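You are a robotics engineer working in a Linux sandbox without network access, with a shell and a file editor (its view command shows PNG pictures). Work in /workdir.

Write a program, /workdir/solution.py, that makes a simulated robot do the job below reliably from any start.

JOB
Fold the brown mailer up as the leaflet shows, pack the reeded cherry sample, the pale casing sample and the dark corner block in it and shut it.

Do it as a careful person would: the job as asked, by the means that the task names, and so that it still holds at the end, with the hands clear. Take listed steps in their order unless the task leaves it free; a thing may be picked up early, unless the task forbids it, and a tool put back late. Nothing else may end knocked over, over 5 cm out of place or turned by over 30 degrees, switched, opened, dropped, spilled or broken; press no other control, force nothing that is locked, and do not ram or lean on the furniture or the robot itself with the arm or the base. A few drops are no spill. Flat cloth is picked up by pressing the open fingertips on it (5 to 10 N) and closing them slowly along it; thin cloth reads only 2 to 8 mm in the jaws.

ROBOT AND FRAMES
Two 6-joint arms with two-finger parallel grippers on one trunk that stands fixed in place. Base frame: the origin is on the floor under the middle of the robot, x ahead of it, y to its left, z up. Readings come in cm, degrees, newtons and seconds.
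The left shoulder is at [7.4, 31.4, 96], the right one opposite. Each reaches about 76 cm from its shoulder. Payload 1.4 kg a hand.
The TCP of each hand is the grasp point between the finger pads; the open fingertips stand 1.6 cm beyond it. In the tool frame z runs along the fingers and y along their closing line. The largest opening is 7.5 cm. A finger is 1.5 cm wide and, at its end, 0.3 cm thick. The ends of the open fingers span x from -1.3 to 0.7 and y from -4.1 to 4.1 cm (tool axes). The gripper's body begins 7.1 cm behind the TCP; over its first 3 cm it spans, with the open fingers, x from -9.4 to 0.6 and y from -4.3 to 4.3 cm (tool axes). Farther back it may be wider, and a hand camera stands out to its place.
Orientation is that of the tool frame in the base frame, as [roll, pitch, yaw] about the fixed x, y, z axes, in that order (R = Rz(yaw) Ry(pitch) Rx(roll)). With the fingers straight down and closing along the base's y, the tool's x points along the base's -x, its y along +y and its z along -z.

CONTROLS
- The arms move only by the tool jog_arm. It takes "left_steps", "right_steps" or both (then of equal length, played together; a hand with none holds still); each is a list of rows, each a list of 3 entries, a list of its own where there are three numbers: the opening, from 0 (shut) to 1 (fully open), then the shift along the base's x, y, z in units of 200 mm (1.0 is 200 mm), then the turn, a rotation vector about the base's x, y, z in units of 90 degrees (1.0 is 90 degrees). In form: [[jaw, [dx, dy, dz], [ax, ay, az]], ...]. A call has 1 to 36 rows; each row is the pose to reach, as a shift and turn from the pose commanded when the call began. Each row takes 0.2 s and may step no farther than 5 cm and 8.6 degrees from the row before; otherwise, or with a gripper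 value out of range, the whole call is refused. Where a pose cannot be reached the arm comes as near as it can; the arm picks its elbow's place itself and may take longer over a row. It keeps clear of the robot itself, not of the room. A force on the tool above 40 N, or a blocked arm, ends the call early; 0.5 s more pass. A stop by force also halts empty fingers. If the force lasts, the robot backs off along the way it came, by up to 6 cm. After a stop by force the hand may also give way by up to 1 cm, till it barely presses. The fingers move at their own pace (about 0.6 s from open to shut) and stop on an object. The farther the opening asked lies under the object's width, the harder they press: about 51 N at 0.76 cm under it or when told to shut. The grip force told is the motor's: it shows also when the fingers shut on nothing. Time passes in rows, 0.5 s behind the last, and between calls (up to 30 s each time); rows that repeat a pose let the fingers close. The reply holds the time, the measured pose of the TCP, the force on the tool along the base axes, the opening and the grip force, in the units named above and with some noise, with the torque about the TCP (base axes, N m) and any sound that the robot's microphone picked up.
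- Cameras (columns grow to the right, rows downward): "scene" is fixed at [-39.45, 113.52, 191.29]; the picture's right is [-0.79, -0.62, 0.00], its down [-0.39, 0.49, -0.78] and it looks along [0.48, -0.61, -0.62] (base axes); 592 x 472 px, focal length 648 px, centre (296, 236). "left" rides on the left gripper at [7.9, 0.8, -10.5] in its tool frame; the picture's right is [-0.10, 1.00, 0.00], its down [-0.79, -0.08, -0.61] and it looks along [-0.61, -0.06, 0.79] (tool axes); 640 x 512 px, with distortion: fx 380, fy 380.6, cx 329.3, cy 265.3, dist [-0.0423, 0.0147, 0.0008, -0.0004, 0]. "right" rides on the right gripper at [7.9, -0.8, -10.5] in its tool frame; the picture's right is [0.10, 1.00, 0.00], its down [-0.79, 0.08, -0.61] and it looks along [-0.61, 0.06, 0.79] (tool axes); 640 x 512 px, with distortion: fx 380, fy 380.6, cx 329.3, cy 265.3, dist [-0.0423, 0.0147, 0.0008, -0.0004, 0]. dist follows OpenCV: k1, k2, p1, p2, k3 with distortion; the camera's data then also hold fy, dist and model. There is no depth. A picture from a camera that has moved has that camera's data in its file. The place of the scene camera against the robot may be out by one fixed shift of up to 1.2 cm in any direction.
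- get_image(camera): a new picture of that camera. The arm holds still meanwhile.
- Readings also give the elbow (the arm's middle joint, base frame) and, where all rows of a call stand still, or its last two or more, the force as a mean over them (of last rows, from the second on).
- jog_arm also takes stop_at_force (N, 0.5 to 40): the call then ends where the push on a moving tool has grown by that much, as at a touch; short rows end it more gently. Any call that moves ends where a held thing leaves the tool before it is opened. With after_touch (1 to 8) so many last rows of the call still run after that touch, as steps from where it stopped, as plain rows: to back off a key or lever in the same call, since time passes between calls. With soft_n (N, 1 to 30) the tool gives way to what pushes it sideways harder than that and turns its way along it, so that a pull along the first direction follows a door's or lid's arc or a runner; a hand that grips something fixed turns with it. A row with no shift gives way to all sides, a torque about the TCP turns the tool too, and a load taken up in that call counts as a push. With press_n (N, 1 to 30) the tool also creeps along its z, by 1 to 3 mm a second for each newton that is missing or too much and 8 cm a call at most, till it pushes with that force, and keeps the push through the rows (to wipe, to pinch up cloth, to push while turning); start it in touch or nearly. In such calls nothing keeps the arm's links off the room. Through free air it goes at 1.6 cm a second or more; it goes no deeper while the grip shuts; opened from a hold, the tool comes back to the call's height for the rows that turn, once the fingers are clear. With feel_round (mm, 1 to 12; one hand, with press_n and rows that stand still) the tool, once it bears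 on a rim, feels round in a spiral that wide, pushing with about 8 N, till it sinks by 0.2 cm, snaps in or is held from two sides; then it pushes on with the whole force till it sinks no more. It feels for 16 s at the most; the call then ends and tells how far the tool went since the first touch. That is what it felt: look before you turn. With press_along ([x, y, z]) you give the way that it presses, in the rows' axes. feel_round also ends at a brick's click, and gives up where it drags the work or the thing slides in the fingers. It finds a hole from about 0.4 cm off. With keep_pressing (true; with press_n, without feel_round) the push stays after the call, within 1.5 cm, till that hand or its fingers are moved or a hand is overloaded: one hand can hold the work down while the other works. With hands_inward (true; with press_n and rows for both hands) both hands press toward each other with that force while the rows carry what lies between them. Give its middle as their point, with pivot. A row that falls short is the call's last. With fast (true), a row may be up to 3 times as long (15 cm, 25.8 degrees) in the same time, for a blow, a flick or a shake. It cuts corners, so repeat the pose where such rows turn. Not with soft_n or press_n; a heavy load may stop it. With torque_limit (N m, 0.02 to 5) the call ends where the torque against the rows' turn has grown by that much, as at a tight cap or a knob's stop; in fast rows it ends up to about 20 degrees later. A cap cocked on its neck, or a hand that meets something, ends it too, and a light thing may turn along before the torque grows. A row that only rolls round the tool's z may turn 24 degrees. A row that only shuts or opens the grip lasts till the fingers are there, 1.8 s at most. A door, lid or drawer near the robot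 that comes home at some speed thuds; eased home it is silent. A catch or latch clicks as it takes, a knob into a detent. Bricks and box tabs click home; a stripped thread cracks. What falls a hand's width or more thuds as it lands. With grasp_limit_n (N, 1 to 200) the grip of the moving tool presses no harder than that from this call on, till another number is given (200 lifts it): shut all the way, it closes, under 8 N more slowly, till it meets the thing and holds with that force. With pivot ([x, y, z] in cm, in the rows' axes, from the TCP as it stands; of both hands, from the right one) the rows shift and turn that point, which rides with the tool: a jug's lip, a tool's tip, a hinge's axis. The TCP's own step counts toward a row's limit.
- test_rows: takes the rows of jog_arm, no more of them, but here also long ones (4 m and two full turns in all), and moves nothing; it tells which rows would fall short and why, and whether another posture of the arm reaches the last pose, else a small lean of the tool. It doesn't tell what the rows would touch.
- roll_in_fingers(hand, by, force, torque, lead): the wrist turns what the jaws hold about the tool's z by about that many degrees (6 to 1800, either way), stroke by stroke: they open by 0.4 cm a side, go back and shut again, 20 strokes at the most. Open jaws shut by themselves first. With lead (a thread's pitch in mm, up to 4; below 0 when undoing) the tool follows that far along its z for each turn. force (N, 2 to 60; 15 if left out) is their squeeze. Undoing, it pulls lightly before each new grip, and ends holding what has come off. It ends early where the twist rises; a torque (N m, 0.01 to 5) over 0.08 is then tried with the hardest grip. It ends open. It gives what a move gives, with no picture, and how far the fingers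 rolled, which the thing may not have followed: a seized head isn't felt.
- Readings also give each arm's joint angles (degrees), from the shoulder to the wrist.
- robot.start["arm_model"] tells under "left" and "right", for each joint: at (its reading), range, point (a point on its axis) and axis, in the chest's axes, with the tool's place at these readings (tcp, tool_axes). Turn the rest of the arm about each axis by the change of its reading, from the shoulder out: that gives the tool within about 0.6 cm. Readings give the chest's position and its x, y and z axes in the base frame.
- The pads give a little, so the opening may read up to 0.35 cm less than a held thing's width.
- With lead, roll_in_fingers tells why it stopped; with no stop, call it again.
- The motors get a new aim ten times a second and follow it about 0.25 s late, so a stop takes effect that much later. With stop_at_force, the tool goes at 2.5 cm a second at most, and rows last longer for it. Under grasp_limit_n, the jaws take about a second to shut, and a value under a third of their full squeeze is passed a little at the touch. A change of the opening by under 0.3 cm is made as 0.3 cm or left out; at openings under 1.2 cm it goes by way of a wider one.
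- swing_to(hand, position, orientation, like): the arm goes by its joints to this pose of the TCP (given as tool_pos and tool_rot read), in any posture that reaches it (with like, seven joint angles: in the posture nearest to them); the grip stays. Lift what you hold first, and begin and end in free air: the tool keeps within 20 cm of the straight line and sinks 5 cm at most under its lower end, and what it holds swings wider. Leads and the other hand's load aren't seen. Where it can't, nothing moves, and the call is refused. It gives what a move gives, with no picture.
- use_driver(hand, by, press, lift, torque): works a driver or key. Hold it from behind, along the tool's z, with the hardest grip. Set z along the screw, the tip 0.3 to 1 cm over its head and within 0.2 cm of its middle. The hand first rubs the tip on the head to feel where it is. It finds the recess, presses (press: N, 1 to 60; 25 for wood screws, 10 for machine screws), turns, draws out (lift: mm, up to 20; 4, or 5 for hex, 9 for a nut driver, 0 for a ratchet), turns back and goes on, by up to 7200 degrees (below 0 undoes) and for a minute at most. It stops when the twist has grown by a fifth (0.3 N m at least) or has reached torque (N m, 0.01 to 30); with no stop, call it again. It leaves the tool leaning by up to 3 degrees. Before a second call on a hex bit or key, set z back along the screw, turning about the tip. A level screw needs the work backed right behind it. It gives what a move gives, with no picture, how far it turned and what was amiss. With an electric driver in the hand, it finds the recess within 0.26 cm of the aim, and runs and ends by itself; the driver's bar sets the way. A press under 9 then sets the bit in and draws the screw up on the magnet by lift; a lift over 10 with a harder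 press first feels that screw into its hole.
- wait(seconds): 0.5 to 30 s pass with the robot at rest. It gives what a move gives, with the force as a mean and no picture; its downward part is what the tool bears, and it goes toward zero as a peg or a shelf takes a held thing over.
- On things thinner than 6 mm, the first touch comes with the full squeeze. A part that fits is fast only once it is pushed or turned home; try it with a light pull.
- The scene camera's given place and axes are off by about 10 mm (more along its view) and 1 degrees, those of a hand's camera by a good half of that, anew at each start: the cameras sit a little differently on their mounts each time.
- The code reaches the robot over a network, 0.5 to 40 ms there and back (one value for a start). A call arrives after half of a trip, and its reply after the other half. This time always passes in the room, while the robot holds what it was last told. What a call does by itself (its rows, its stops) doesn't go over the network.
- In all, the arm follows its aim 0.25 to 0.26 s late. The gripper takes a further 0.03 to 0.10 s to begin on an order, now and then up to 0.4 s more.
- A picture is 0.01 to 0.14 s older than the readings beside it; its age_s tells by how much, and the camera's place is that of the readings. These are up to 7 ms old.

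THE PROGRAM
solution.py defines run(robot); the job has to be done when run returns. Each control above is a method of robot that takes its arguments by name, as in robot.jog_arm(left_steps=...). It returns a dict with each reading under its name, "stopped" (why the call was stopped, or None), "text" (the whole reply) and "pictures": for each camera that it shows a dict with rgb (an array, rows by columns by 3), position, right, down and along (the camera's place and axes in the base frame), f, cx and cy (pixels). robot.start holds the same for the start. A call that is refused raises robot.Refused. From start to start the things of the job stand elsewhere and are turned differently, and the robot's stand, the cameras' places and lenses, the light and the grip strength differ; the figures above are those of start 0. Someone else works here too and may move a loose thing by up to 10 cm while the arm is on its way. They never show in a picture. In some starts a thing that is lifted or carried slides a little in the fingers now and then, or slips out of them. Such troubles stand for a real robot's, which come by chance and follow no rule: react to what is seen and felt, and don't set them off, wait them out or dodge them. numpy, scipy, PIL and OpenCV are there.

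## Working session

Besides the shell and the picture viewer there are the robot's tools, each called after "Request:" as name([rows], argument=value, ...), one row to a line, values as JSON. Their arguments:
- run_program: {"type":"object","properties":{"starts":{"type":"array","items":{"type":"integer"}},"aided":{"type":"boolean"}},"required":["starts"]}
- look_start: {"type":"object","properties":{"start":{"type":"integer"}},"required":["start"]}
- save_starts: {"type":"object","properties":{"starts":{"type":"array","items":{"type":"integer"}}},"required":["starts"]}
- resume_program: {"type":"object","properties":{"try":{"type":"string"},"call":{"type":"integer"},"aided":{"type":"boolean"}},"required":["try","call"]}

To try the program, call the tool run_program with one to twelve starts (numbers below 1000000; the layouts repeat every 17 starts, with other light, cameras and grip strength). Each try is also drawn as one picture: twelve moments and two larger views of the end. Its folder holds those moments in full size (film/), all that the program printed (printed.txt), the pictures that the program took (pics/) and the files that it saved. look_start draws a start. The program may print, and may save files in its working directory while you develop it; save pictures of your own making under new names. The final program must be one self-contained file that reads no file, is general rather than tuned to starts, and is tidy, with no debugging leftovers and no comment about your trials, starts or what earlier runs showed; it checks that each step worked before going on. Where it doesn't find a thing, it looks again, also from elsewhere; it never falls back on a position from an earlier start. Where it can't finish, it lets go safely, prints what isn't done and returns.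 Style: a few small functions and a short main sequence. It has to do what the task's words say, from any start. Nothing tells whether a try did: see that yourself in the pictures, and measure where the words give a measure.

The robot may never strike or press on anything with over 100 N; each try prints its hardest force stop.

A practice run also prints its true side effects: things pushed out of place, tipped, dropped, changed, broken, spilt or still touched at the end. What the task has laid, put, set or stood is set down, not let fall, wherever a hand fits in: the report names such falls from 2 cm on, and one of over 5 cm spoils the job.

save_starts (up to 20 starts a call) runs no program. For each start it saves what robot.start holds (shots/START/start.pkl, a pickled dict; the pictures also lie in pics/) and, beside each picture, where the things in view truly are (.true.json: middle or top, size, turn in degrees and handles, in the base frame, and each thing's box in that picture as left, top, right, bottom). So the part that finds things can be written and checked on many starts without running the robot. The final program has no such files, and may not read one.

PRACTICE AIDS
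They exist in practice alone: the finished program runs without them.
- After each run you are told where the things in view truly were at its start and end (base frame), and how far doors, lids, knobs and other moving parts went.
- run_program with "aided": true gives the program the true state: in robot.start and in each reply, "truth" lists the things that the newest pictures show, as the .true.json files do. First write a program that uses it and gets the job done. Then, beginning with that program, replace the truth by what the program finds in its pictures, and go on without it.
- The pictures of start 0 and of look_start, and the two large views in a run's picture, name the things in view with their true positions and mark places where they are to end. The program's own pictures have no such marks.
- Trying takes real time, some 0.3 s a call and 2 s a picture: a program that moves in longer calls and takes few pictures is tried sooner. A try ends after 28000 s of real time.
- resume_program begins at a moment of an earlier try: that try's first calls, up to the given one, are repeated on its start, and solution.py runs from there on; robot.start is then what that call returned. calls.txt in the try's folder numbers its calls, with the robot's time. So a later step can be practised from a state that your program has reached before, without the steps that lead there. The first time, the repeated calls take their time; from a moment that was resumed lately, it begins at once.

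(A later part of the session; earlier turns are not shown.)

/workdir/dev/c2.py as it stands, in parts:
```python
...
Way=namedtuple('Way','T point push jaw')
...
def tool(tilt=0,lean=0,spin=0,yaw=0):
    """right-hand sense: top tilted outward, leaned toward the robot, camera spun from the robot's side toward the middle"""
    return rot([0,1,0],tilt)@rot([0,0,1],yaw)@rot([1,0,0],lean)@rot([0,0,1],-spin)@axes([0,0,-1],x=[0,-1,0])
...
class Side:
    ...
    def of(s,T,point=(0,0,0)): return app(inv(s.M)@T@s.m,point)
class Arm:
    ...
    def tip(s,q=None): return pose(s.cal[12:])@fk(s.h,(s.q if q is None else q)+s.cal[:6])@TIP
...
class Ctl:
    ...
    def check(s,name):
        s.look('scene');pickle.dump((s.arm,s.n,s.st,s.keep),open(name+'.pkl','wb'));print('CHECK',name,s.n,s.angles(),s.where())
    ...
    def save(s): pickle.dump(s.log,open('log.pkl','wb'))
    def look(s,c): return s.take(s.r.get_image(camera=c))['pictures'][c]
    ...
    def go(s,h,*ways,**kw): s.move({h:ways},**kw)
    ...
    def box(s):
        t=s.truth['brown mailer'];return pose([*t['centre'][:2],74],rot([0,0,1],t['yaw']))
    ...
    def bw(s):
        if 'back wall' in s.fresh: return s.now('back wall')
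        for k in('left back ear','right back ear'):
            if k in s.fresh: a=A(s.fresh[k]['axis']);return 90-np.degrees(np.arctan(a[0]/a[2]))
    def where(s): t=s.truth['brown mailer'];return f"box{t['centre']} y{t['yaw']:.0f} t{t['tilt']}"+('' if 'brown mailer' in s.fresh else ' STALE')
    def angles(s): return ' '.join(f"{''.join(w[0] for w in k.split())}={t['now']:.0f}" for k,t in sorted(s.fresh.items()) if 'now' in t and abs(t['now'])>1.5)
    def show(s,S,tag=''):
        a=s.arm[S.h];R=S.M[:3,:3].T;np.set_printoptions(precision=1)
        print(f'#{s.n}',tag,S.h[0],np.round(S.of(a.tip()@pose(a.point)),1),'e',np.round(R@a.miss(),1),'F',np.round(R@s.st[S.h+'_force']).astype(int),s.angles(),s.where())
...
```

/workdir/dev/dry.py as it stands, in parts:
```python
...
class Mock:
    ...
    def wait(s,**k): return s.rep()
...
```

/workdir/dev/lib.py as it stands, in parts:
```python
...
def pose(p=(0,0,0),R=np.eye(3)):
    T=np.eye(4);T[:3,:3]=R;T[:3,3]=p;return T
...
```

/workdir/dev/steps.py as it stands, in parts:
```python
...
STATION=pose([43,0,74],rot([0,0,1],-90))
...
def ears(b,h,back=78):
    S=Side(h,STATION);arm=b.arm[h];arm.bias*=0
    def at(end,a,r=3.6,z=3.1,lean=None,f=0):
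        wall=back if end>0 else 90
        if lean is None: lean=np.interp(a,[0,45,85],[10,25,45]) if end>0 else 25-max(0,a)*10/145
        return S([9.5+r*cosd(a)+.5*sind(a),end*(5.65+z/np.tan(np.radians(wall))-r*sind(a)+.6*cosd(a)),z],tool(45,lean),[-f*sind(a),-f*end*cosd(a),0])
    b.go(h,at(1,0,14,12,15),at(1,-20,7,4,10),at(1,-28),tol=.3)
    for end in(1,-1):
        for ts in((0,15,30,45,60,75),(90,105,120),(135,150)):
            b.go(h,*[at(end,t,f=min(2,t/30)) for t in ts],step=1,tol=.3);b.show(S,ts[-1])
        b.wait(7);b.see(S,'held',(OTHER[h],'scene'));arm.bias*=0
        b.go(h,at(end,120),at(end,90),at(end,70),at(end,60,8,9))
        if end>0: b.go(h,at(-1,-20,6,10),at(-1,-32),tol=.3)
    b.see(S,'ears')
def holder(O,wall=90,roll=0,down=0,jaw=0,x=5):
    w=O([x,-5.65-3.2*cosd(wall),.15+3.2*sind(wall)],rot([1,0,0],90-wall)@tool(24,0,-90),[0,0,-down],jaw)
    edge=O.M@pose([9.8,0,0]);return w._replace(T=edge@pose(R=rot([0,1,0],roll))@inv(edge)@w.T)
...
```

Request:
resume_program(try="033_start16", call=17, aided=true)

```text
start 16: the program ran to its end; ended at 142 s after 49 calls; force stops 0; side effects: none; picture: runs/049_start16/film.png
truly, at the start (base frame, cm): brown mailer middle [41.6, -4.5, 74.1], turned -86.0 degrees; reeded cherry sample middle [33.2, 26.8, 74.9], turned 104.0 degrees; brown mailer inside top [42.0, -4.5, 74.3], turned -86.0 degrees; pale casing sample middle [57.8, 17.8, 74.9], turned -105.0 degrees; dark corner block middle [48.6, -40.5, 74.9], turned -137.0 degrees; brown mailer right front ear middle [33.8, -17.1, 74.1], turned to -0.0 degrees (shut 90.0, open 0.0); brown mailer right outer wall middle [42.5, -17.5, 74.1], turned to -0.0 degrees (shut 90.0, open 0.0); brown mailer right wall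 top middle [42.8, -20.9, 74.1], turned to 0.0 degrees (shut 90.0, open 0.0); brown mailer right inner wall middle [43.1, -24.4, 74.1], turned to 0.0 degrees (shut 90.0, open 0.0); brown mailer front wall middle [32.8, -5.2, 74.1], turned to 0.0 degrees (shut 90.0, open 0.0); brown mailer right back ear middle [51.1, -15.8, 74.1], turned to 0.0 degrees (shut 90.0, open 0.0); brown mailer left front ear middle [32.0, 6.8, 74.1], turned to -0.0 degrees (shut 90.0, open 0.0); brown mailer left inner wall middle [40.1, 15.4, 74.1], turned to 0.0 degrees (shut 90.0, open 0.0); brown mailer left wall top middle [40.3, 11.9, 74.1], turned to 0.0 degrees (shut 90.0, open 0.0); brown mailer left outer wall middle [40.6, 8.5, 74.1], turned to -0.0 degrees (shut 90.0, open 0.0); brown mailer back wall middle [50.4, -3.8, 74.1], turned to -0.0 degrees (shut 90.0, open 0.0)
truly, at the end (base frame, cm): brown mailer middle [41.9, 2.7, 82.2], turned 0.0 degrees; reeded cherry sample middle [33.2, 26.8, 74.9], turned 104.0 degrees; brown mailer inside top [41.9, 2.6, 81.8], turned 0.0 degrees; pale casing sample middle [57.6, 20.7, 74.9], turned -109.0 degrees; dark corner block middle [48.6, -40.5, 74.9], turned -137.0 degrees; brown mailer front wall middle [41.9, 5.9, 90.1], turned to -28.1 degrees (shut 90.0, open 0.0); brown mailer tuck flap middle [42.0, 18.9, 74.2], turned to 0.9 degrees (shut 90.0, open 0.0); brown mailer right front ear middle [53.9, 5.9, 90.0], turned to 0.1 degrees (shut 90.0, open 0.0); brown mailer left front ear middle [29.9, 6.0, 90.0], turned to 0.1 degrees (shut 90.0, open 0.0); brown mailer lid middle [42.0, 10.6, 74.2], turned to 31.3 degrees (shut 90.0, open 0.0); brown mailer right lid wing middle [53.0, 10.6, 74.2], turned to 0.2 degrees (shut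 90.0, open 0.0); brown mailer left lid wing middle [30.9, 10.7, 74.2], turned to 0.5 degrees (shut 90.0, open 0.0); brown mailer right outer wall middle [54.9, 2.6, 82.2], turned to -0.4 degrees (shut 90.0, open 0.0); brown mailer left outer wall middle [28.9, 2.8, 82.2], turned to -0.5 degrees (shut 90.0, open 0.0); brown mailer right wall top middle [58.4, 2.6, 82.2], turned to 0.0 degrees (shut 90.0, open 0.0); brown mailer left wall top middle [25.4, 2.8, 82.2], turned to -0.0 degrees (shut 90.0, open 0.0)
truly, parts that move: brown mailer right front ear turns from 90 (shut) to 0 (open) degrees: -0 at the start, -0 to 0.1 on the way, 0.1 at the end; brown mailer right outer wall turns from 90 (shut) to 0 (open) degrees: -0 at the start, -0.4 to 0.9 on the way, -0.4 at the end; brown mailer right wall top turns from 90 (shut) to 0 (open) degrees: 0 at the start, 0 to 0 on the way, 0 at the end; brown mailer right inner wall turns from 90 (shut) to 0 (open) degrees: 0 at the start, 0 to 0 on the way, -0 at the end; brown mailer front wall turns from 90 (shut) to 0 (open) degrees: 0 at the start, -59.6 to 4.9 on the way, -28.1 at the end; brown mailer right back ear turns from 90 (shut) to 0 (open) degrees: 0 at the start, 0 to 0.2 on the way, 0.2 at the end; brown mailer left front ear turns from 90 (shut) to 0 (open) degrees: -0 at the start, -0 to 0.1 on the way, 0.1 at the end; brown mailer left inner wall turns from 90 (shut) to 0 (open) degrees: 0 at the start, 0 to 0 on the way, -0 at the end
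under 1
#36 pinch r [ 3.2 -4.2  5.4] e [ 0.2 -0.2 -0.3] F [ 1 -1  2] bw=30 fw=4 box[41.6, -8.5, 77.0] y-1 t30
CHECK pre 39 bw=124 box[41.7, -24.4, 78.8] y0 t125
#42 135 6 r [13.2 -1.7  4.2] e [-0.8  0.2  0. ] F [ 2 -3  8] bw=136 fw=-2 box[41.7, -23.7, 78.1] y0 t136
#45 142 10 r [12.5 -1.8  4. ] e [-1.   0.2  0.4] F [ 1 -1 14] bw=138 fw=-2 low=-2 l=5 box[41.7, -23.2, 78.2] y-1 t143
#48 148 14 r [11.8 -1.8  3.7] e [-1.3  0.2  0.6] F [-2 -1 20] bw=139 fw=-4 lbe=-3 low=-2 l=12 box[41.7, -22.7, 78.2] y0 t151
#51 152 18 r [11.2 -1.8  3.3] e [-1.7  0.2  0.6] F [-4  0 24] bw=140 fw=-8 lbe=-4 low=-2 l=17 box[41.7, -22.2, 78.3] y0 t158
#54 156 22 r [10.4 -2.7 -1.9] e [-2.3 -0.5 -3.8] F [-2  3 14] bw=144 fw=-60 lbe=-19 l=62 box[40.9, -21.6, 77.2] y-3 t154
#57 160 26 r [10.5 -2.7 -1.9] e [-2.1 -0.5 -3.4] F [ 0  2 22] bw=144 fw=-58 lbe=-20 l=62 box[40.9, -21.6, 77.2] y-3 t154
#63 back r [-13.5  -2.1   5.9] e [ 0.3 -0.1 -0.1] F [ 3 -2  4] bw=117 fw=-28 low=-4 l=32 box[41.6, 1.1, 79.5] y-1 t117
#65 free r [22.  -3.3 25.7] e [-0.   0.7 -0.3] F [-2 -4 -2] fw=-28 l=31 box[41.9, 2.7, 82.2] y0 t122
CHECK ell 66 fw=-28 l=31 box[41.9, 2.7, 82.2] y0 t122
```

```bash
cd /workdir
cat > solution.py <<'E'
import sys; sys.path.insert(0,'/workdir/dev')
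from steps import *
def run(robot):
    b=Ctl(robot,resume='035_start16/o2');h='right';o='left'
    O=Side('left',STATION);S=Side('right',STATION);a=b.arm[h]
    def see(t): b.look('scene');print(t,S.of(a.tip(),[.54,0,0]).round(1),np.round(S.M[:3,:3].T@b.st[h+'_force']),'bw %.1f'%b.bw(),b.angles(),b.where())
    C=lambda y,z,jaw=0,down=0,lean=34:S([9.5,y,z],tool(0,lean),[0,0,-down],jaw,A([.54,0,0]))
    try:
        b.go(o,holder(O,89,0,5),tol=.2)
        ears(b,h,82);b.check('ears')
        b.go(h,S([14,-1,11],tool(15,35),jaw=.6),S([10,.9,9],tool(0,35),jaw=.6))
        for y,grip in((.6,8),(.2,8),(1,8),(.6,14)):
            a.bias*=0
            b.go(h,C(y,2.2,.5),tol=.15)
            b.go(h,C(y,2.2,.25),C(y,2.2,.12),*[C(y,2.2)]*5,grasp_limit_n=grip);see(f'--{y} {grip}')
            b.go(h,C(y,2.2,0,grip),C(y,.7,0,grip),step=.2,tol=.2,tries=6);see('wiped')
            b.go(h,C(y,.7));T=a.tip(a.goal);c=S.M@pose([9.5,-.9,3]);see('eased')
            for t in(5,9):
                b.go(h,Way(c@pose(R=rot([1,0,0],t))@inv(c)@T,np.zeros(3),np.zeros(3),0),turn=1.5);see(t)
            w=Way(a.tip(a.goal),np.zeros(3),np.zeros(3),0);b.go(h,w,w,grasp_limit_n=200);see('hard');b.check(f'c{y}_{grip}')
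            b.go(h,w._replace(jaw=.5),w._replace(jaw=.5),C(y,3,.5))
    except Trouble as e: print('TROUBLE',e)
    b.save()
E
python - <<'E'
s=open('/workdir/dev/steps.py').read()
s=s.replace("step=1,tol=.3);b.show(S,ts[-1])","step=1,tol=.3)")
open('/workdir/dev/steps.py','w').write(s)
E
python dev/dry.py 035_start16/o2 | grep -v bw
```

```text
dry done
```

Request:
resume_program(try="035_start16", call=55, aided=true)

```text
start 16: the program ran to its end; ended at 275 s after 129 calls; force stops 0; side effects: sample box front is still touched; picture: runs/050_start16/film.png
truly, at the start (base frame, cm): brown mailer middle [41.6, -4.5, 74.1], turned -86.0 degrees; reeded cherry sample middle [33.2, 26.8, 74.9], turned 104.0 degrees; brown mailer inside top [42.0, -4.5, 74.3], turned -86.0 degrees; pale casing sample middle [57.8, 17.8, 74.9], turned -105.0 degrees; dark corner block middle [48.6, -40.5, 74.9], turned -137.0 degrees; brown mailer right front ear middle [33.8, -17.1, 74.1], turned to -0.0 degrees (shut 90.0, open 0.0); brown mailer right outer wall middle [42.5, -17.5, 74.1], turned to -0.0 degrees (shut 90.0, open 0.0); brown mailer right wall top middle [42.8, -20.9, 74.1], turned to 0.0 degrees (shut 90.0, open 0.0); brown mailer right inner wall middle [43.1, -24.4, 74.1], turned to 0.0 degrees (shut 90.0, open 0.0); brown mailer front wall middle [32.8, -5.2, 74.1], turned to 0.0 degrees (shut 90.0, open 0.0); brown mailer right back ear middle [51.1, -15.8, 74.1], turned to 0.0 degrees (shut 90.0, open 0.0); brown mailer left front ear middle [32.0, 6.8, 74.1], turned to -0.0 degrees (shut 90.0, open 0.0); brown mailer left inner wall middle [40.1, 15.4, 74.1], turned to 0.0 degrees (shut 90.0, open 0.0); brown mailer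 left wall top middle [40.3, 11.9, 74.1], turned to 0.0 degrees (shut 90.0, open 0.0); brown mailer left outer wall middle [40.6, 8.5, 74.1], turned to -0.0 degrees (shut 90.0, open 0.0); brown mailer back wall middle [50.4, -3.8, 74.1], turned to -0.0 degrees (shut 90.0, open 0.0)
truly, at the end (base frame, cm): brown mailer middle [43.0, 0.4, 74.2], turned -88.0 degrees; reeded cherry sample middle [32.8, 28.1, 74.9], turned 114.0 degrees; brown mailer inside top [43.4, 0.4, 74.4], turned -88.0 degrees; dark corner block middle [48.6, -40.5, 74.9], turned -137.0 degrees; brown mailer right back ear middle [48.0, -10.1, 77.7], turned to 59.9 degrees (shut 90.0, open 0.0); brown mailer right front ear middle [40.2, -9.6, 77.4], turned to 80.6 degrees (shut 90.0, open 0.0); brown mailer left front ear middle [36.8, 12.2, 77.3], turned to 0.1 degrees (shut 90.0, open 0.0); brown mailer front wall middle [37.3, 0.2, 77.4], turned to 87.9 degrees (shut 90.0, open 0.0); brown mailer right outer wall middle [43.6, -12.6, 74.2], turned to 0.3 degrees (shut 90.0, open 0.0); brown mailer right wall top middle [43.7, -16.0, 74.3], turned to 0.4 degrees (shut 90.0, open 0.0); brown mailer right lid wing middle [52.7, -10.2, 85.4], turned to 0.2 degrees (shut 90.0, open 0.0); brown mailer left outer wall middle [42.5, 13.4, 74.2], turned to 0.4 degrees (shut 90.0, open 0.0); brown mailer back wall middle [49.6, 0.7, 77.2], turned to 73.1 degrees (shut 90.0, open 0.0); brown mailer right inner wall middle [43.9, -19.5, 74.3], turned to 0.0 degrees (shut 90.0, open 0.0); brown mailer lid middle [52.2, 0.8, 85.4], turned to -0.0 degrees (shut 90.0, open 0.0); brown mailer left back ear middle [49.1, 12.7, 77.0], turned to 0.1 degrees (shut 90.0, open 0.0)
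truly, parts that move: brown mailer right front ear turns from 90 (shut) to 0 (open) degrees: -0 at the start, -0 to 137.1 on the way, 80.6 at the end; brown mailer right outer wall turns from 90 (shut) to 0 (open) degrees: -0 at the start, -0.8 to 0.8 on the way, 0.3 at the end; brown mailer right wall top turns from 90 (shut) to 0 (open) degrees: 0 at the start, 0 to 0.4 on the way, 0.4 at the end; brown mailer right inner wall turns from 90 (shut) to 0 (open) degrees: 0 at the start, 0 to 0 on the way, 0 at the end; brown mailer front wall turns from 90 (shut) to 0 (open) degrees: 0 at the start, -1.4 to 92.5 on the way, 87.9 at the end; brown mailer right back ear turns from 90 (shut) to 0 (open) degrees: 0 at the start, 0 to 126.5 on the way, 59.9 at the end; brown mailer left front ear turns from 90 (shut) to 0 (open) degrees: -0 at the start, -0 to 0.1 on the way, 0.1 at the end; brown mailer left inner wall turns from 90 (shut) to 0 (open) degrees: 0 at the start, 0 to 0 on the way, -0 at the end
] y-88 t0
wiped [9.8 0.2 0.3] [-1. -3.  2.] bw 88.9 bw=89 fw=89 rbe=81 rfe=82 box[42.7, 0.6, 74.2] y-88 t0
eased [9.7 1.7 1.2] [ 0. -1. -0.] bw 81.5 bw=82 fw=86 rbe=83 rfe=84 box[43.8, 0.5, 74.3] y-87 t1
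5 [9.3 2.5 1.9] [-2.  1. -0.] bw 70.1 bw=70 fw=86 rbe=86 rfe=87 box[43.9, 0.6, 74.3] y-87 t1
9 [9.3 2.7 2.3] [-1.  0. -2.] bw 65.2 bw=65 fw=86 rbe=85 rfe=86 box[43.9, 0.6, 74.3] y-87 t1
hard [9.1 2.5 2.1] [-2. -1.  2.] bw 65.2 bw=65 fw=86 rbe=89 rfe=89 box[43.8, 0.6, 74.2] y-88 t1
CHECK c0.6_8 117 bw=65 fw=86 rbe=89 rfe=89 box[43.8, 0.6, 74.2] y-88 t1
--0.2 8 [9.2 0.1 2.3] [-1. -0.  1.] bw 65.7 bw=66 fw=87 rbe=75 rfe=88 box[43.3, 0.5, 74.3] y-88 t1
wiped [ 9.4 -0.1  0.6] [-3. -1.  9.] bw 66.1 bw=66 fw=90 rbe=74 rfe=84 box[42.7, 0.7, 74.2] y-87 t0
eased [9.6 0.6 1. ] [-0. -4.  3.] bw 66.5 bw=66 fw=88 rbe=74 rfe=84 box[43.2, 0.6, 74.2] y-86 t0
5 [9.4 1.  1. ] [-2. -0. -0.] bw 66.8 bw=67 fw=88 rbe=74 rfe=84 box[43.4, 0.8, 74.2] y-86 t0
9 [9.5 1.1 1.1] [-3.  0.  1.] bw 66.8 bw=67 fw=88 rbe=74 rfe=83 box[43.4, 0.8, 74.2] y-86 t0
hard [9.4 1.1 1.1] [-3. -0.  1.] bw 66.9 bw=67 fw=88 rbe=74 rfe=84 box[43.5, 0.7, 74.2] y-86 t0
CHECK c0.2_8 138 bw=67 fw=88 rbe=74 rfe=84 box[43.5, 0.7, 74.2] y-86 t0
--1 8 [9.5 0.9 2.1] [ 1. -2.  1.] bw 67.8 bw=68 fw=88 rbe=78 rfe=84 box[43.2, 0.5, 74.2] y-87 t0
wiped [9.7 0.5 0.2] [-1.  1.  2.] bw 77.7 bw=78 fw=89 rbe=70 rfe=82 box[42.9, 0.6, 74.2] y-87 t0
eased [9.7 0.9 0.6] [-1. -2. -2.] bw 76.7 bw=77 fw=88 rbe=70 rfe=83 box[43.1, 0.5, 74.2] y-87 t0
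5 [9.6 1.1 0.8] [-2.  2. -4.] bw 76.5 bw=76 fw=88 rbe=70 rfe=83 box[43.3, 0.4, 74.3] y-87 t1
9 [9.7 1.2 1. ] [-1.  3. -3.] bw 76.5 bw=76 fw=88 rbe=70 rfe=83 box[43.3, 0.4, 74.3] y-87 t1
hard [9.7 1.2 0.9] [ 1. -3.  1.] bw 76.5 bw=76 fw=87 rbe=70 rfe=84 box[43.3, 0.4, 74.3] y-87 t1
CHECK c1_8 159 bw=76 fw=87 rbe=70 rfe=84 box[43.3, 0.4, 74.3] y-87 t1
--0.6 14 [9.5 0.5 2.2] [-0.  0.  0.] bw 73.1 bw=73 fw=88 rbe=60 rfe=85 box[43.0, 0.4, 74.2] y-88 t1
wiped [9.7 0.1 0.3] [-2. -1.  8.] bw 73.2 bw=73 fw=91 rbe=60 rfe=81 box[42.2, 0.6, 74.2] y-87 t0
eased [9.5 1.1 1. ] [ 0. -2. -1.] bw 73.2 bw=73 fw=89 rbe=60 rfe=85 box[42.8, 0.5, 74.2] y-87 t0
5 [9.4 1.3 1.2] [-1.  2.  1.] bw 73.2 bw=73 fw=88 rbe=60 rfe=85 box[43.0, 0.5, 74.2] y-87 t1
9 [9.4 1.4 1.3] [-1.  0. -0.] bw 73.2 bw=73 fw=88 rbe=60 rfe=85 box[43.1, 0.5, 74.2] y-87 t1
hard [9.5 1.3 1.2] [-1. -0.  1.] bw 73.2 bw=73 fw=88 rbe=60 rfe=85 box[43.1, 0.5, 74.2] y-87 t1
CHECK c0.6_14 183 bw=73 fw=88 rbe=60 rfe=85 box[43.1, 0.5, 74.2] y-87 t1
```

```bash
cd /workdir; cut -c1-110 runs/050_start16/printed.txt | head -22
```

```text
#77 held r [6.8 3.8 3.1] e [ 0.1  0.  -0. ] F [ 0  2 -3] bw=68 fw=91 rbe=126 box[42.0, 1.1, 74.2] y-88 t0
#89 held r [ 6.7 -3.5  3. ] e [ 0.  -0.2 -0.1] F [ 0  2 -1] bw=68 fw=90 rbe=74 rfe=137 box[42.3, 1.0, 74.2] y-
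#93 ears r [13.9  0.9  8.9] e [-0.  -0.1 -0.1] F [-1  0 -3] bw=68 fw=90 rbe=74 rfe=81 box[42.3, 1.0, 74.2] y-8
CHECK ears 94 bw=68 fw=90 rbe=74 rfe=81 box[42.3, 1.0, 74.2] y-88 t0
--0.6 8 [9.4 0.6 2.2] [-2.  3. -0.] bw 68.2 bw=68 fw=90 rbe=81 rfe=81 box[42.3, 0.9, 74.2] y-88 t0
wiped [9.8 0.2 0.3] [-1. -3.  2.] bw 88.9 bw=89 fw=89 rbe=81 rfe=82 box[42.7, 0.6, 74.2] y-88 t0
eased [9.7 1.7 1.2] [ 0. -1. -0.] bw 81.5 bw=82 fw=86 rbe=83 rfe=84 box[43.8, 0.5, 74.3] y-87 t1
5 [9.3 2.5 1.9] [-2.  1. -0.] bw 70.1 bw=70 fw=86 rbe=86 rfe=87 box[43.9, 0.6, 74.3] y-87 t1
9 [9.3 2.7 2.3] [-1.  0. -2.] bw 65.2 bw=65 fw=86 rbe=85 rfe=86 box[43.9, 0.6, 74.3] y-87 t1
hard [9.1 2.5 2.1] [-2. -1.  2.] bw 65.2 bw=65 fw=86 rbe=89 rfe=89 box[43.8, 0.6, 74.2] y-88 t1
CHECK c0.6_8 117 bw=65 fw=86 rbe=89 rfe=89 box[43.8, 0.6, 74.2] y-88 t1
--0.2 8 [9.2 0.1 2.3] [-1. -0.  1.] bw 65.7 bw=66 fw=87 rbe=75 rfe=88 box[43.3, 0.5, 74.3] y-88 t1
wiped [ 9.4 -0.1  0.6] [-3. -1.  9.] bw 66.1 bw=66 fw=90 rbe=74 rfe=84 box[42.7, 0.7, 74.2] y-87 t0
eased [9.6 0.6 1. ] [-0. -4.  3.] bw 66.5 bw=66 fw=88 rbe=74 rfe=84 box[43.2, 0.6, 74.2] y-86 t0
5 [9.4 1.  1. ] [-2. -0. -0.] bw 66.8 bw=67 fw=88 rbe=74 rfe=84 box[43.4, 0.8, 74.2] y-86 t0
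9 [9.5 1.1 1.1] [-3.  0.  1.] bw 66.8 bw=67 fw=88 rbe=74 rfe=83 box[43.4, 0.8, 74.2] y-86 t0
hard [9.4 1.1 1.1] [-3. -0.  1.] bw 66.9 bw=67 fw=88 rbe=74 rfe=84 box[43.5, 0.7, 74.2] y-86 t0
CHECK c0.2_8 138 bw=67 fw=88 rbe=74 rfe=84 box[43.5, 0.7, 74.2] y-86 t0
--1 8 [9.5 0.9 2.1] [ 1. -2.  1.] bw 67.8 bw=68 fw=88 rbe=78 rfe=84 box[43.2, 0.5, 74.2] y-87 t0
wiped [9.7 0.5 0.2] [-1.  1.  2.] bw 77.7 bw=78 fw=89 rbe=70 rfe=82 box[42.9, 0.6, 74.2] y-87 t0
eased [9.7 0.9 0.6] [-1. -2. -2.] bw 76.7 bw=77 fw=88 rbe=70 rfe=83 box[43.1, 0.5, 74.2] y-87 t0
5 [9.6 1.1 0.8] [-2.  2. -4.] bw 76.5 bw=76 fw=88 rbe=70 rfe=83 box[43.3, 0.4, 74.3] y-87 t1
```

```bash
cd /workdir
cat > solution.py <<'E'
import sys; sys.path.insert(0,'/workdir/dev')
from steps import *
def run(robot):
    b=Ctl(robot,resume='048_start16/roll');h='left'
    b.look('right');S=Side(h,b.box());a=b.arm[h]
    def see(t): c='CLICK' if 'click' in b.last['text'] else '';b.see(S,f"{t} {b.st[h+'_opening']} {c}",(OTHER[h],'scene'))
    P=lambda z,gap,f=0,lean=50:S([9.48,-3,z],tool(0,lean),[0,0,-f],gap/7.5,A([.6,0,-8.7]))
    try:
        a.bias*=0
        b.go(h,S([9.45,.5,2],tool(0,30),jaw=1.6/7.5),P(8,1.6),tol=.2);see('lean')
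        b.go(h,P(8,1.3),P(8,1.3));see('gap')
        for z,f in((7,0),(6.6,5),(6.6,12),(6.6,20),(6.6,27)):
            b.go(h,P(z,1.3,f),step=.3);see(f)
        b.wait(5);see('wait');b.go(h,P(6.6,0,27),P(6.6,0,27));see('shut');b.check('locked')
        b.go(h,P(6.6,0,0),P(6.6,3),P(8,3));b.wait(2);see('open')
    except Trouble as e: print('TROUBLE',e)
    b.save()
E
python dev/dry.py 048_start16/roll
```

```text
dry done
```

Request:
resume_program(try="048_start16", call=218, aided=true)

```text
start 16: the program ran to its end; ended at 360 s after 35 calls; force stops 0; side effects: sample box right front ear is still touched; sample box right back ear is still touched; sample box left inner is still touched; picture: runs/051_start16/film.png
truly, at the start (base frame, cm): brown mailer middle [41.6, -4.5, 74.1], turned -86.0 degrees; reeded cherry sample middle [33.2, 26.8, 74.9], turned 104.0 degrees; brown mailer inside top [42.0, -4.5, 74.3], turned -86.0 degrees; pale casing sample middle [57.8, 17.8, 74.9], turned -105.0 degrees; dark corner block middle [48.6, -40.5, 74.9], turned -137.0 degrees; brown mailer right front ear middle [33.8, -17.1, 74.1], turned to -0.0 degrees (shut 90.0, open 0.0); brown mailer right outer wall middle [42.5, -17.5, 74.1], turned to -0.0 degrees (shut 90.0, open 0.0); brown mailer right wall top middle [42.8, -20.9, 74.1], turned to 0.0 degrees (shut 90.0, open 0.0); brown mailer right inner wall middle [43.1, -24.4, 74.1], turned to 0.0 degrees (shut 90.0, open 0.0); brown mailer front wall middle [32.8, -5.2, 74.1], turned to 0.0 degrees (shut 90.0, open 0.0); brown mailer right back ear middle [51.1, -15.8, 74.1], turned to 0.0 degrees (shut 90.0, open 0.0); brown mailer left front ear middle [32.0, 6.8, 74.1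], turned to -0.0 degrees (shut 90.0, open 0.0); brown mailer left inner wall middle [40.1, 15.4, 74.1], turned to 0.0 degrees (shut 90.0, open 0.0); brown mailer left wall top middle [40.3, 11.9, 74.1], turned to 0.0 degrees (shut 90.0, open 0.0); brown mailer left outer wall middle [40.6, 8.5, 74.1], turned to -0.0 degrees (shut 90.0, open 0.0); brown mailer back wall middle [50.4, -3.8, 74.1], turned to -0.0 degrees (shut 90.0, open 0.0)
truly, at the end (base frame, cm): brown mailer middle [43.8, 0.3, 74.3], turned -91.0 degrees; reeded cherry sample middle [32.8, 28.1, 74.9], turned 114.0 degrees; brown mailer inside top [44.2, 0.3, 74.4], turned -91.0 degrees; pale casing sample middle [57.6, 20.7, 74.9], turned -109.0 degrees; dark corner block middle [48.6, -40.5, 74.9], turned -137.0 degrees; brown mailer left back ear middle [47.0, 9.7, 77.4], turned to 89.5 degrees (shut 90.0, open 0.0); brown mailer left inner wall middle [43.9, 8.5, 78.2], turned to 105.9 degrees (shut 90.0, open 0.0); brown mailer left outer wall middle [43.9, 10.1, 77.6], turned to 88.7 degrees (shut 90.0, open 0.0); brown mailer right front ear middle [40.4, -9.2, 77.3], turned to 89.8 degrees (shut 90.0, open 0.0); brown mailer left wall top middle [43.9, 9.9, 80.9], turned to 53.9 degrees (shut 90.0, open 0.0); brown mailer right back ear middle [46.8, -9.3, 77.2], turned to 90.1 degrees (shut 90.0, open 0.0); brown mailer right outer wall middle [43.7, -12.7, 74.2], turned to 0.6 degrees (shut 90.0, open 0.0); brown mailer left front ear middle [40.6, 9.8, 77.5], turned to 89.4 degrees (shut 90.0, open 0.0); brown mailer right wall top middle [43.6, -16.2, 74.2], turned to 0.9 degrees (shut 90.0, open 0.0); brown mailer left lid wing middle [49.6, 11.1, 86.2], turned to -1.4 degrees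 (shut 90.0, open 0.0); brown mailer back wall middle [49.4, 0.2, 77.5], turned to 90.9 degrees (shut 90.0, open 0.0)
truly, parts that move: brown mailer right front ear turns from 90 (shut) to 0 (open) degrees: -0 at the start, -0 to 90.3 on the way, 89.8 at the end; brown mailer right outer wall turns from 90 (shut) to 0 (open) degrees: -0 at the start, -0 to 6.5 on the way, 0.6 at the end; brown mailer right wall top turns from 90 (shut) to 0 (open) degrees: 0 at the start, 0 to 1.2 on the way, 0.9 at the end; brown mailer right inner wall turns from 90 (shut) to 0 (open) degrees: 0 at the start, 0 to 0.8 on the way, 0.8 at the end; brown mailer front wall turns from 90 (shut) to 0 (open) degrees: 0 at the start, 0 to 90.9 on the way, 90.2 at the end; brown mailer right back ear turns from 90 (shut) to 0 (open) degrees: 0 at the start, 0 to 90.8 on the way, 90.1 at the end; brown mailer left front ear turns from 90 (shut) to 0 (open) degrees: -0 at the start, -0 to 90.2 on the way, 89.4 at the end; brown mailer left inner wall turns from 90 (shut) to 0 (open) degrees: 0 at the start, 0 to 135.1 on the way, 105.9 at the end
#224 lean 1.63  l [ 9.5 -3.1  7.9] e [-0.1 -0.1 -0.1] F [-1 -1 -1] bw=91 lbe=90 lfe=90 liw=125 low=90 lwt=45 rbe=90 rfe=90 box[44.0, 0.3, 74.5] y-92 t1
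#227 gap 1.22  l [ 9.5 -3.   8. ] e [ 0.1 -0.  -0. ] F [ 0  0 -1] bw=91 lbe=90 lfe=90 liw=124 low=90 lwt=51 rbe=91 rfe=90 box[44.1, 0.3, 74.5] y-92 t1
#230 0 1.16  l [ 9.2 -3.   7.2] e [-0.3  0.1  0.3] F [ 0 -2  3] bw=91 lbe=90 lfe=90 liw=122 low=90 lwt=54 rbe=91 rfe=90 box[44.2, 0.0, 74.3] y-93 t1
#233 5 1.16  l [ 9.3 -3.   7.1] e [-0.3  0.1  0.5] F [ 1 -4 10] bw=91 lbe=90 lfe=90 liw=121 low=90 lwt=56 rbe=91 rfe=90 box[44.2, -0.1, 74.3] y-93 t1
#236 12 1.12  l [ 9.2 -3.1  6.8] e [-0.4 -0.1  0.3] F [-2 -4 15] bw=91 lbe=90 lfe=90 liw=118 low=90 lwt=60 rbe=91 rfe=90 box[44.1, -0.1, 74.3] y-93 t1
#239 20 1.12  l [ 9.3 -3.4  6.3] e [-0.3 -0.5 -0.3] F [-2 -2 21] bw=91 lbe=90 lfe=90 liw=109 low=90 lwt=69 rbe=91 rfe=90 box[44.1, -0.1, 74.2] y-93 t1
#242 27 1.16  l [ 9.2 -3.6  6.2] e [-0.3 -0.7 -0.5] F [-1 -1 22] bw=91 lbe=90 lfe=90 liw=109 low=90 lwt=69 rbe=91 rfe=90 box[44.1, -0.1, 74.2] y-93 t1
#245 wait 1.12  l [ 9.2 -3.6  6.2] e [-0.3 -0.7 -0.5] F [-1 -1 23] bw=91 lbe=90 lfe=90 liw=109 low=90 lwt=70 rbe=91 rfe=90 box[44.1, 0.0, 74.2] y-93 t1
#248 shut 0.85  l [ 9.3 -3.6  6.2] e [-0.2 -0.8 -0.6] F [-1 -1 22] bw=91 lbe=90 lfe=90 liw=110 low=90 lwt=70 rbe=91 rfe=90 box[44.2, 0.0, 74.2] y-92 t0
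CHECK locked 249 bw=91 lbe=90 lfe=90 liw=110 low=90 lwt=70 rbe=91 rfe=90 box[44.2, 0.0, 74.2] y-92 t0
#253 open 2.96  l [ 9.3 -2.7  8.1] e [-0.2  0.4  0.2] F [ 0 -1 -2] bw=91 lbe=90 lfe=89 liw=106 low=89 lwt=54 rbe=90 rfe=90 box[43.8, 0.3, 74.3] y-91 t1
```

```bash
cd /workdir; ls; ls dev tmp | head -100; cat solution.py
```

```text
dev
pics
runs
shots
solution.py
start0
tmp
dev:
__pycache__
c2.py
cal.pkl
ctl.py
dry.py
lib.py
mont.py
steps.py
vis.py

tmp:
ang.py
cal1.pkl
cal1.py
cal2.py
cal3.py
cmp.py
edge.py
fing.py
fkfit.py
geo.py
hist.py
j6.py
kin.py
kp.py
leaf.png
lg.py
lg2.py
log.pkl
m.png
reach.py
rect.py
sc0.png
sc1.png
sc2.png
scan1.py
tips.py
top.py
import sys; sys.path.insert(0,'/workdir/dev')
from steps import *
def run(robot):
    b=Ctl(robot,resume='048_start16/roll');h='left'
    b.look('right');S=Side(h,b.box());a=b.arm[h]
    def see(t): c='CLICK' if 'click' in b.last['text'] else '';b.see(S,f"{t} {b.st[h+'_opening']} {c}",(OTHER[h],'scene'))
    P=lambda z,gap,f=0,lean=50:S([9.48,-3,z],tool(0,lean),[0,0,-f],gap/7.5,A([.6,0,-8.7]))
    try:
        a.bias*=0
        b.go(h,S([9.45,.5,2],tool(0,30),jaw=1.6/7.5),P(8,1.6),tol=.2);see('lean')
        b.go(h,P(8,1.3),P(8,1.3));see('gap')
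        for z,f in((7,0),(6.6,5),(6.6,12),(6.6,20),(6.6,27)):
            b.go(h,P(z,1.3,f),step=.3);see(f)
        b.wait(5);see('wait');b.go(h,P(6.6,0,27),P(6.6,0,27));see('shut');b.check('locked')
        b.go(h,P(6.6,0,0),P(6.6,3),P(8,3));b.wait(2);see('open')
    except Trouble as e: print('TROUBLE',e)
    b.save()
```

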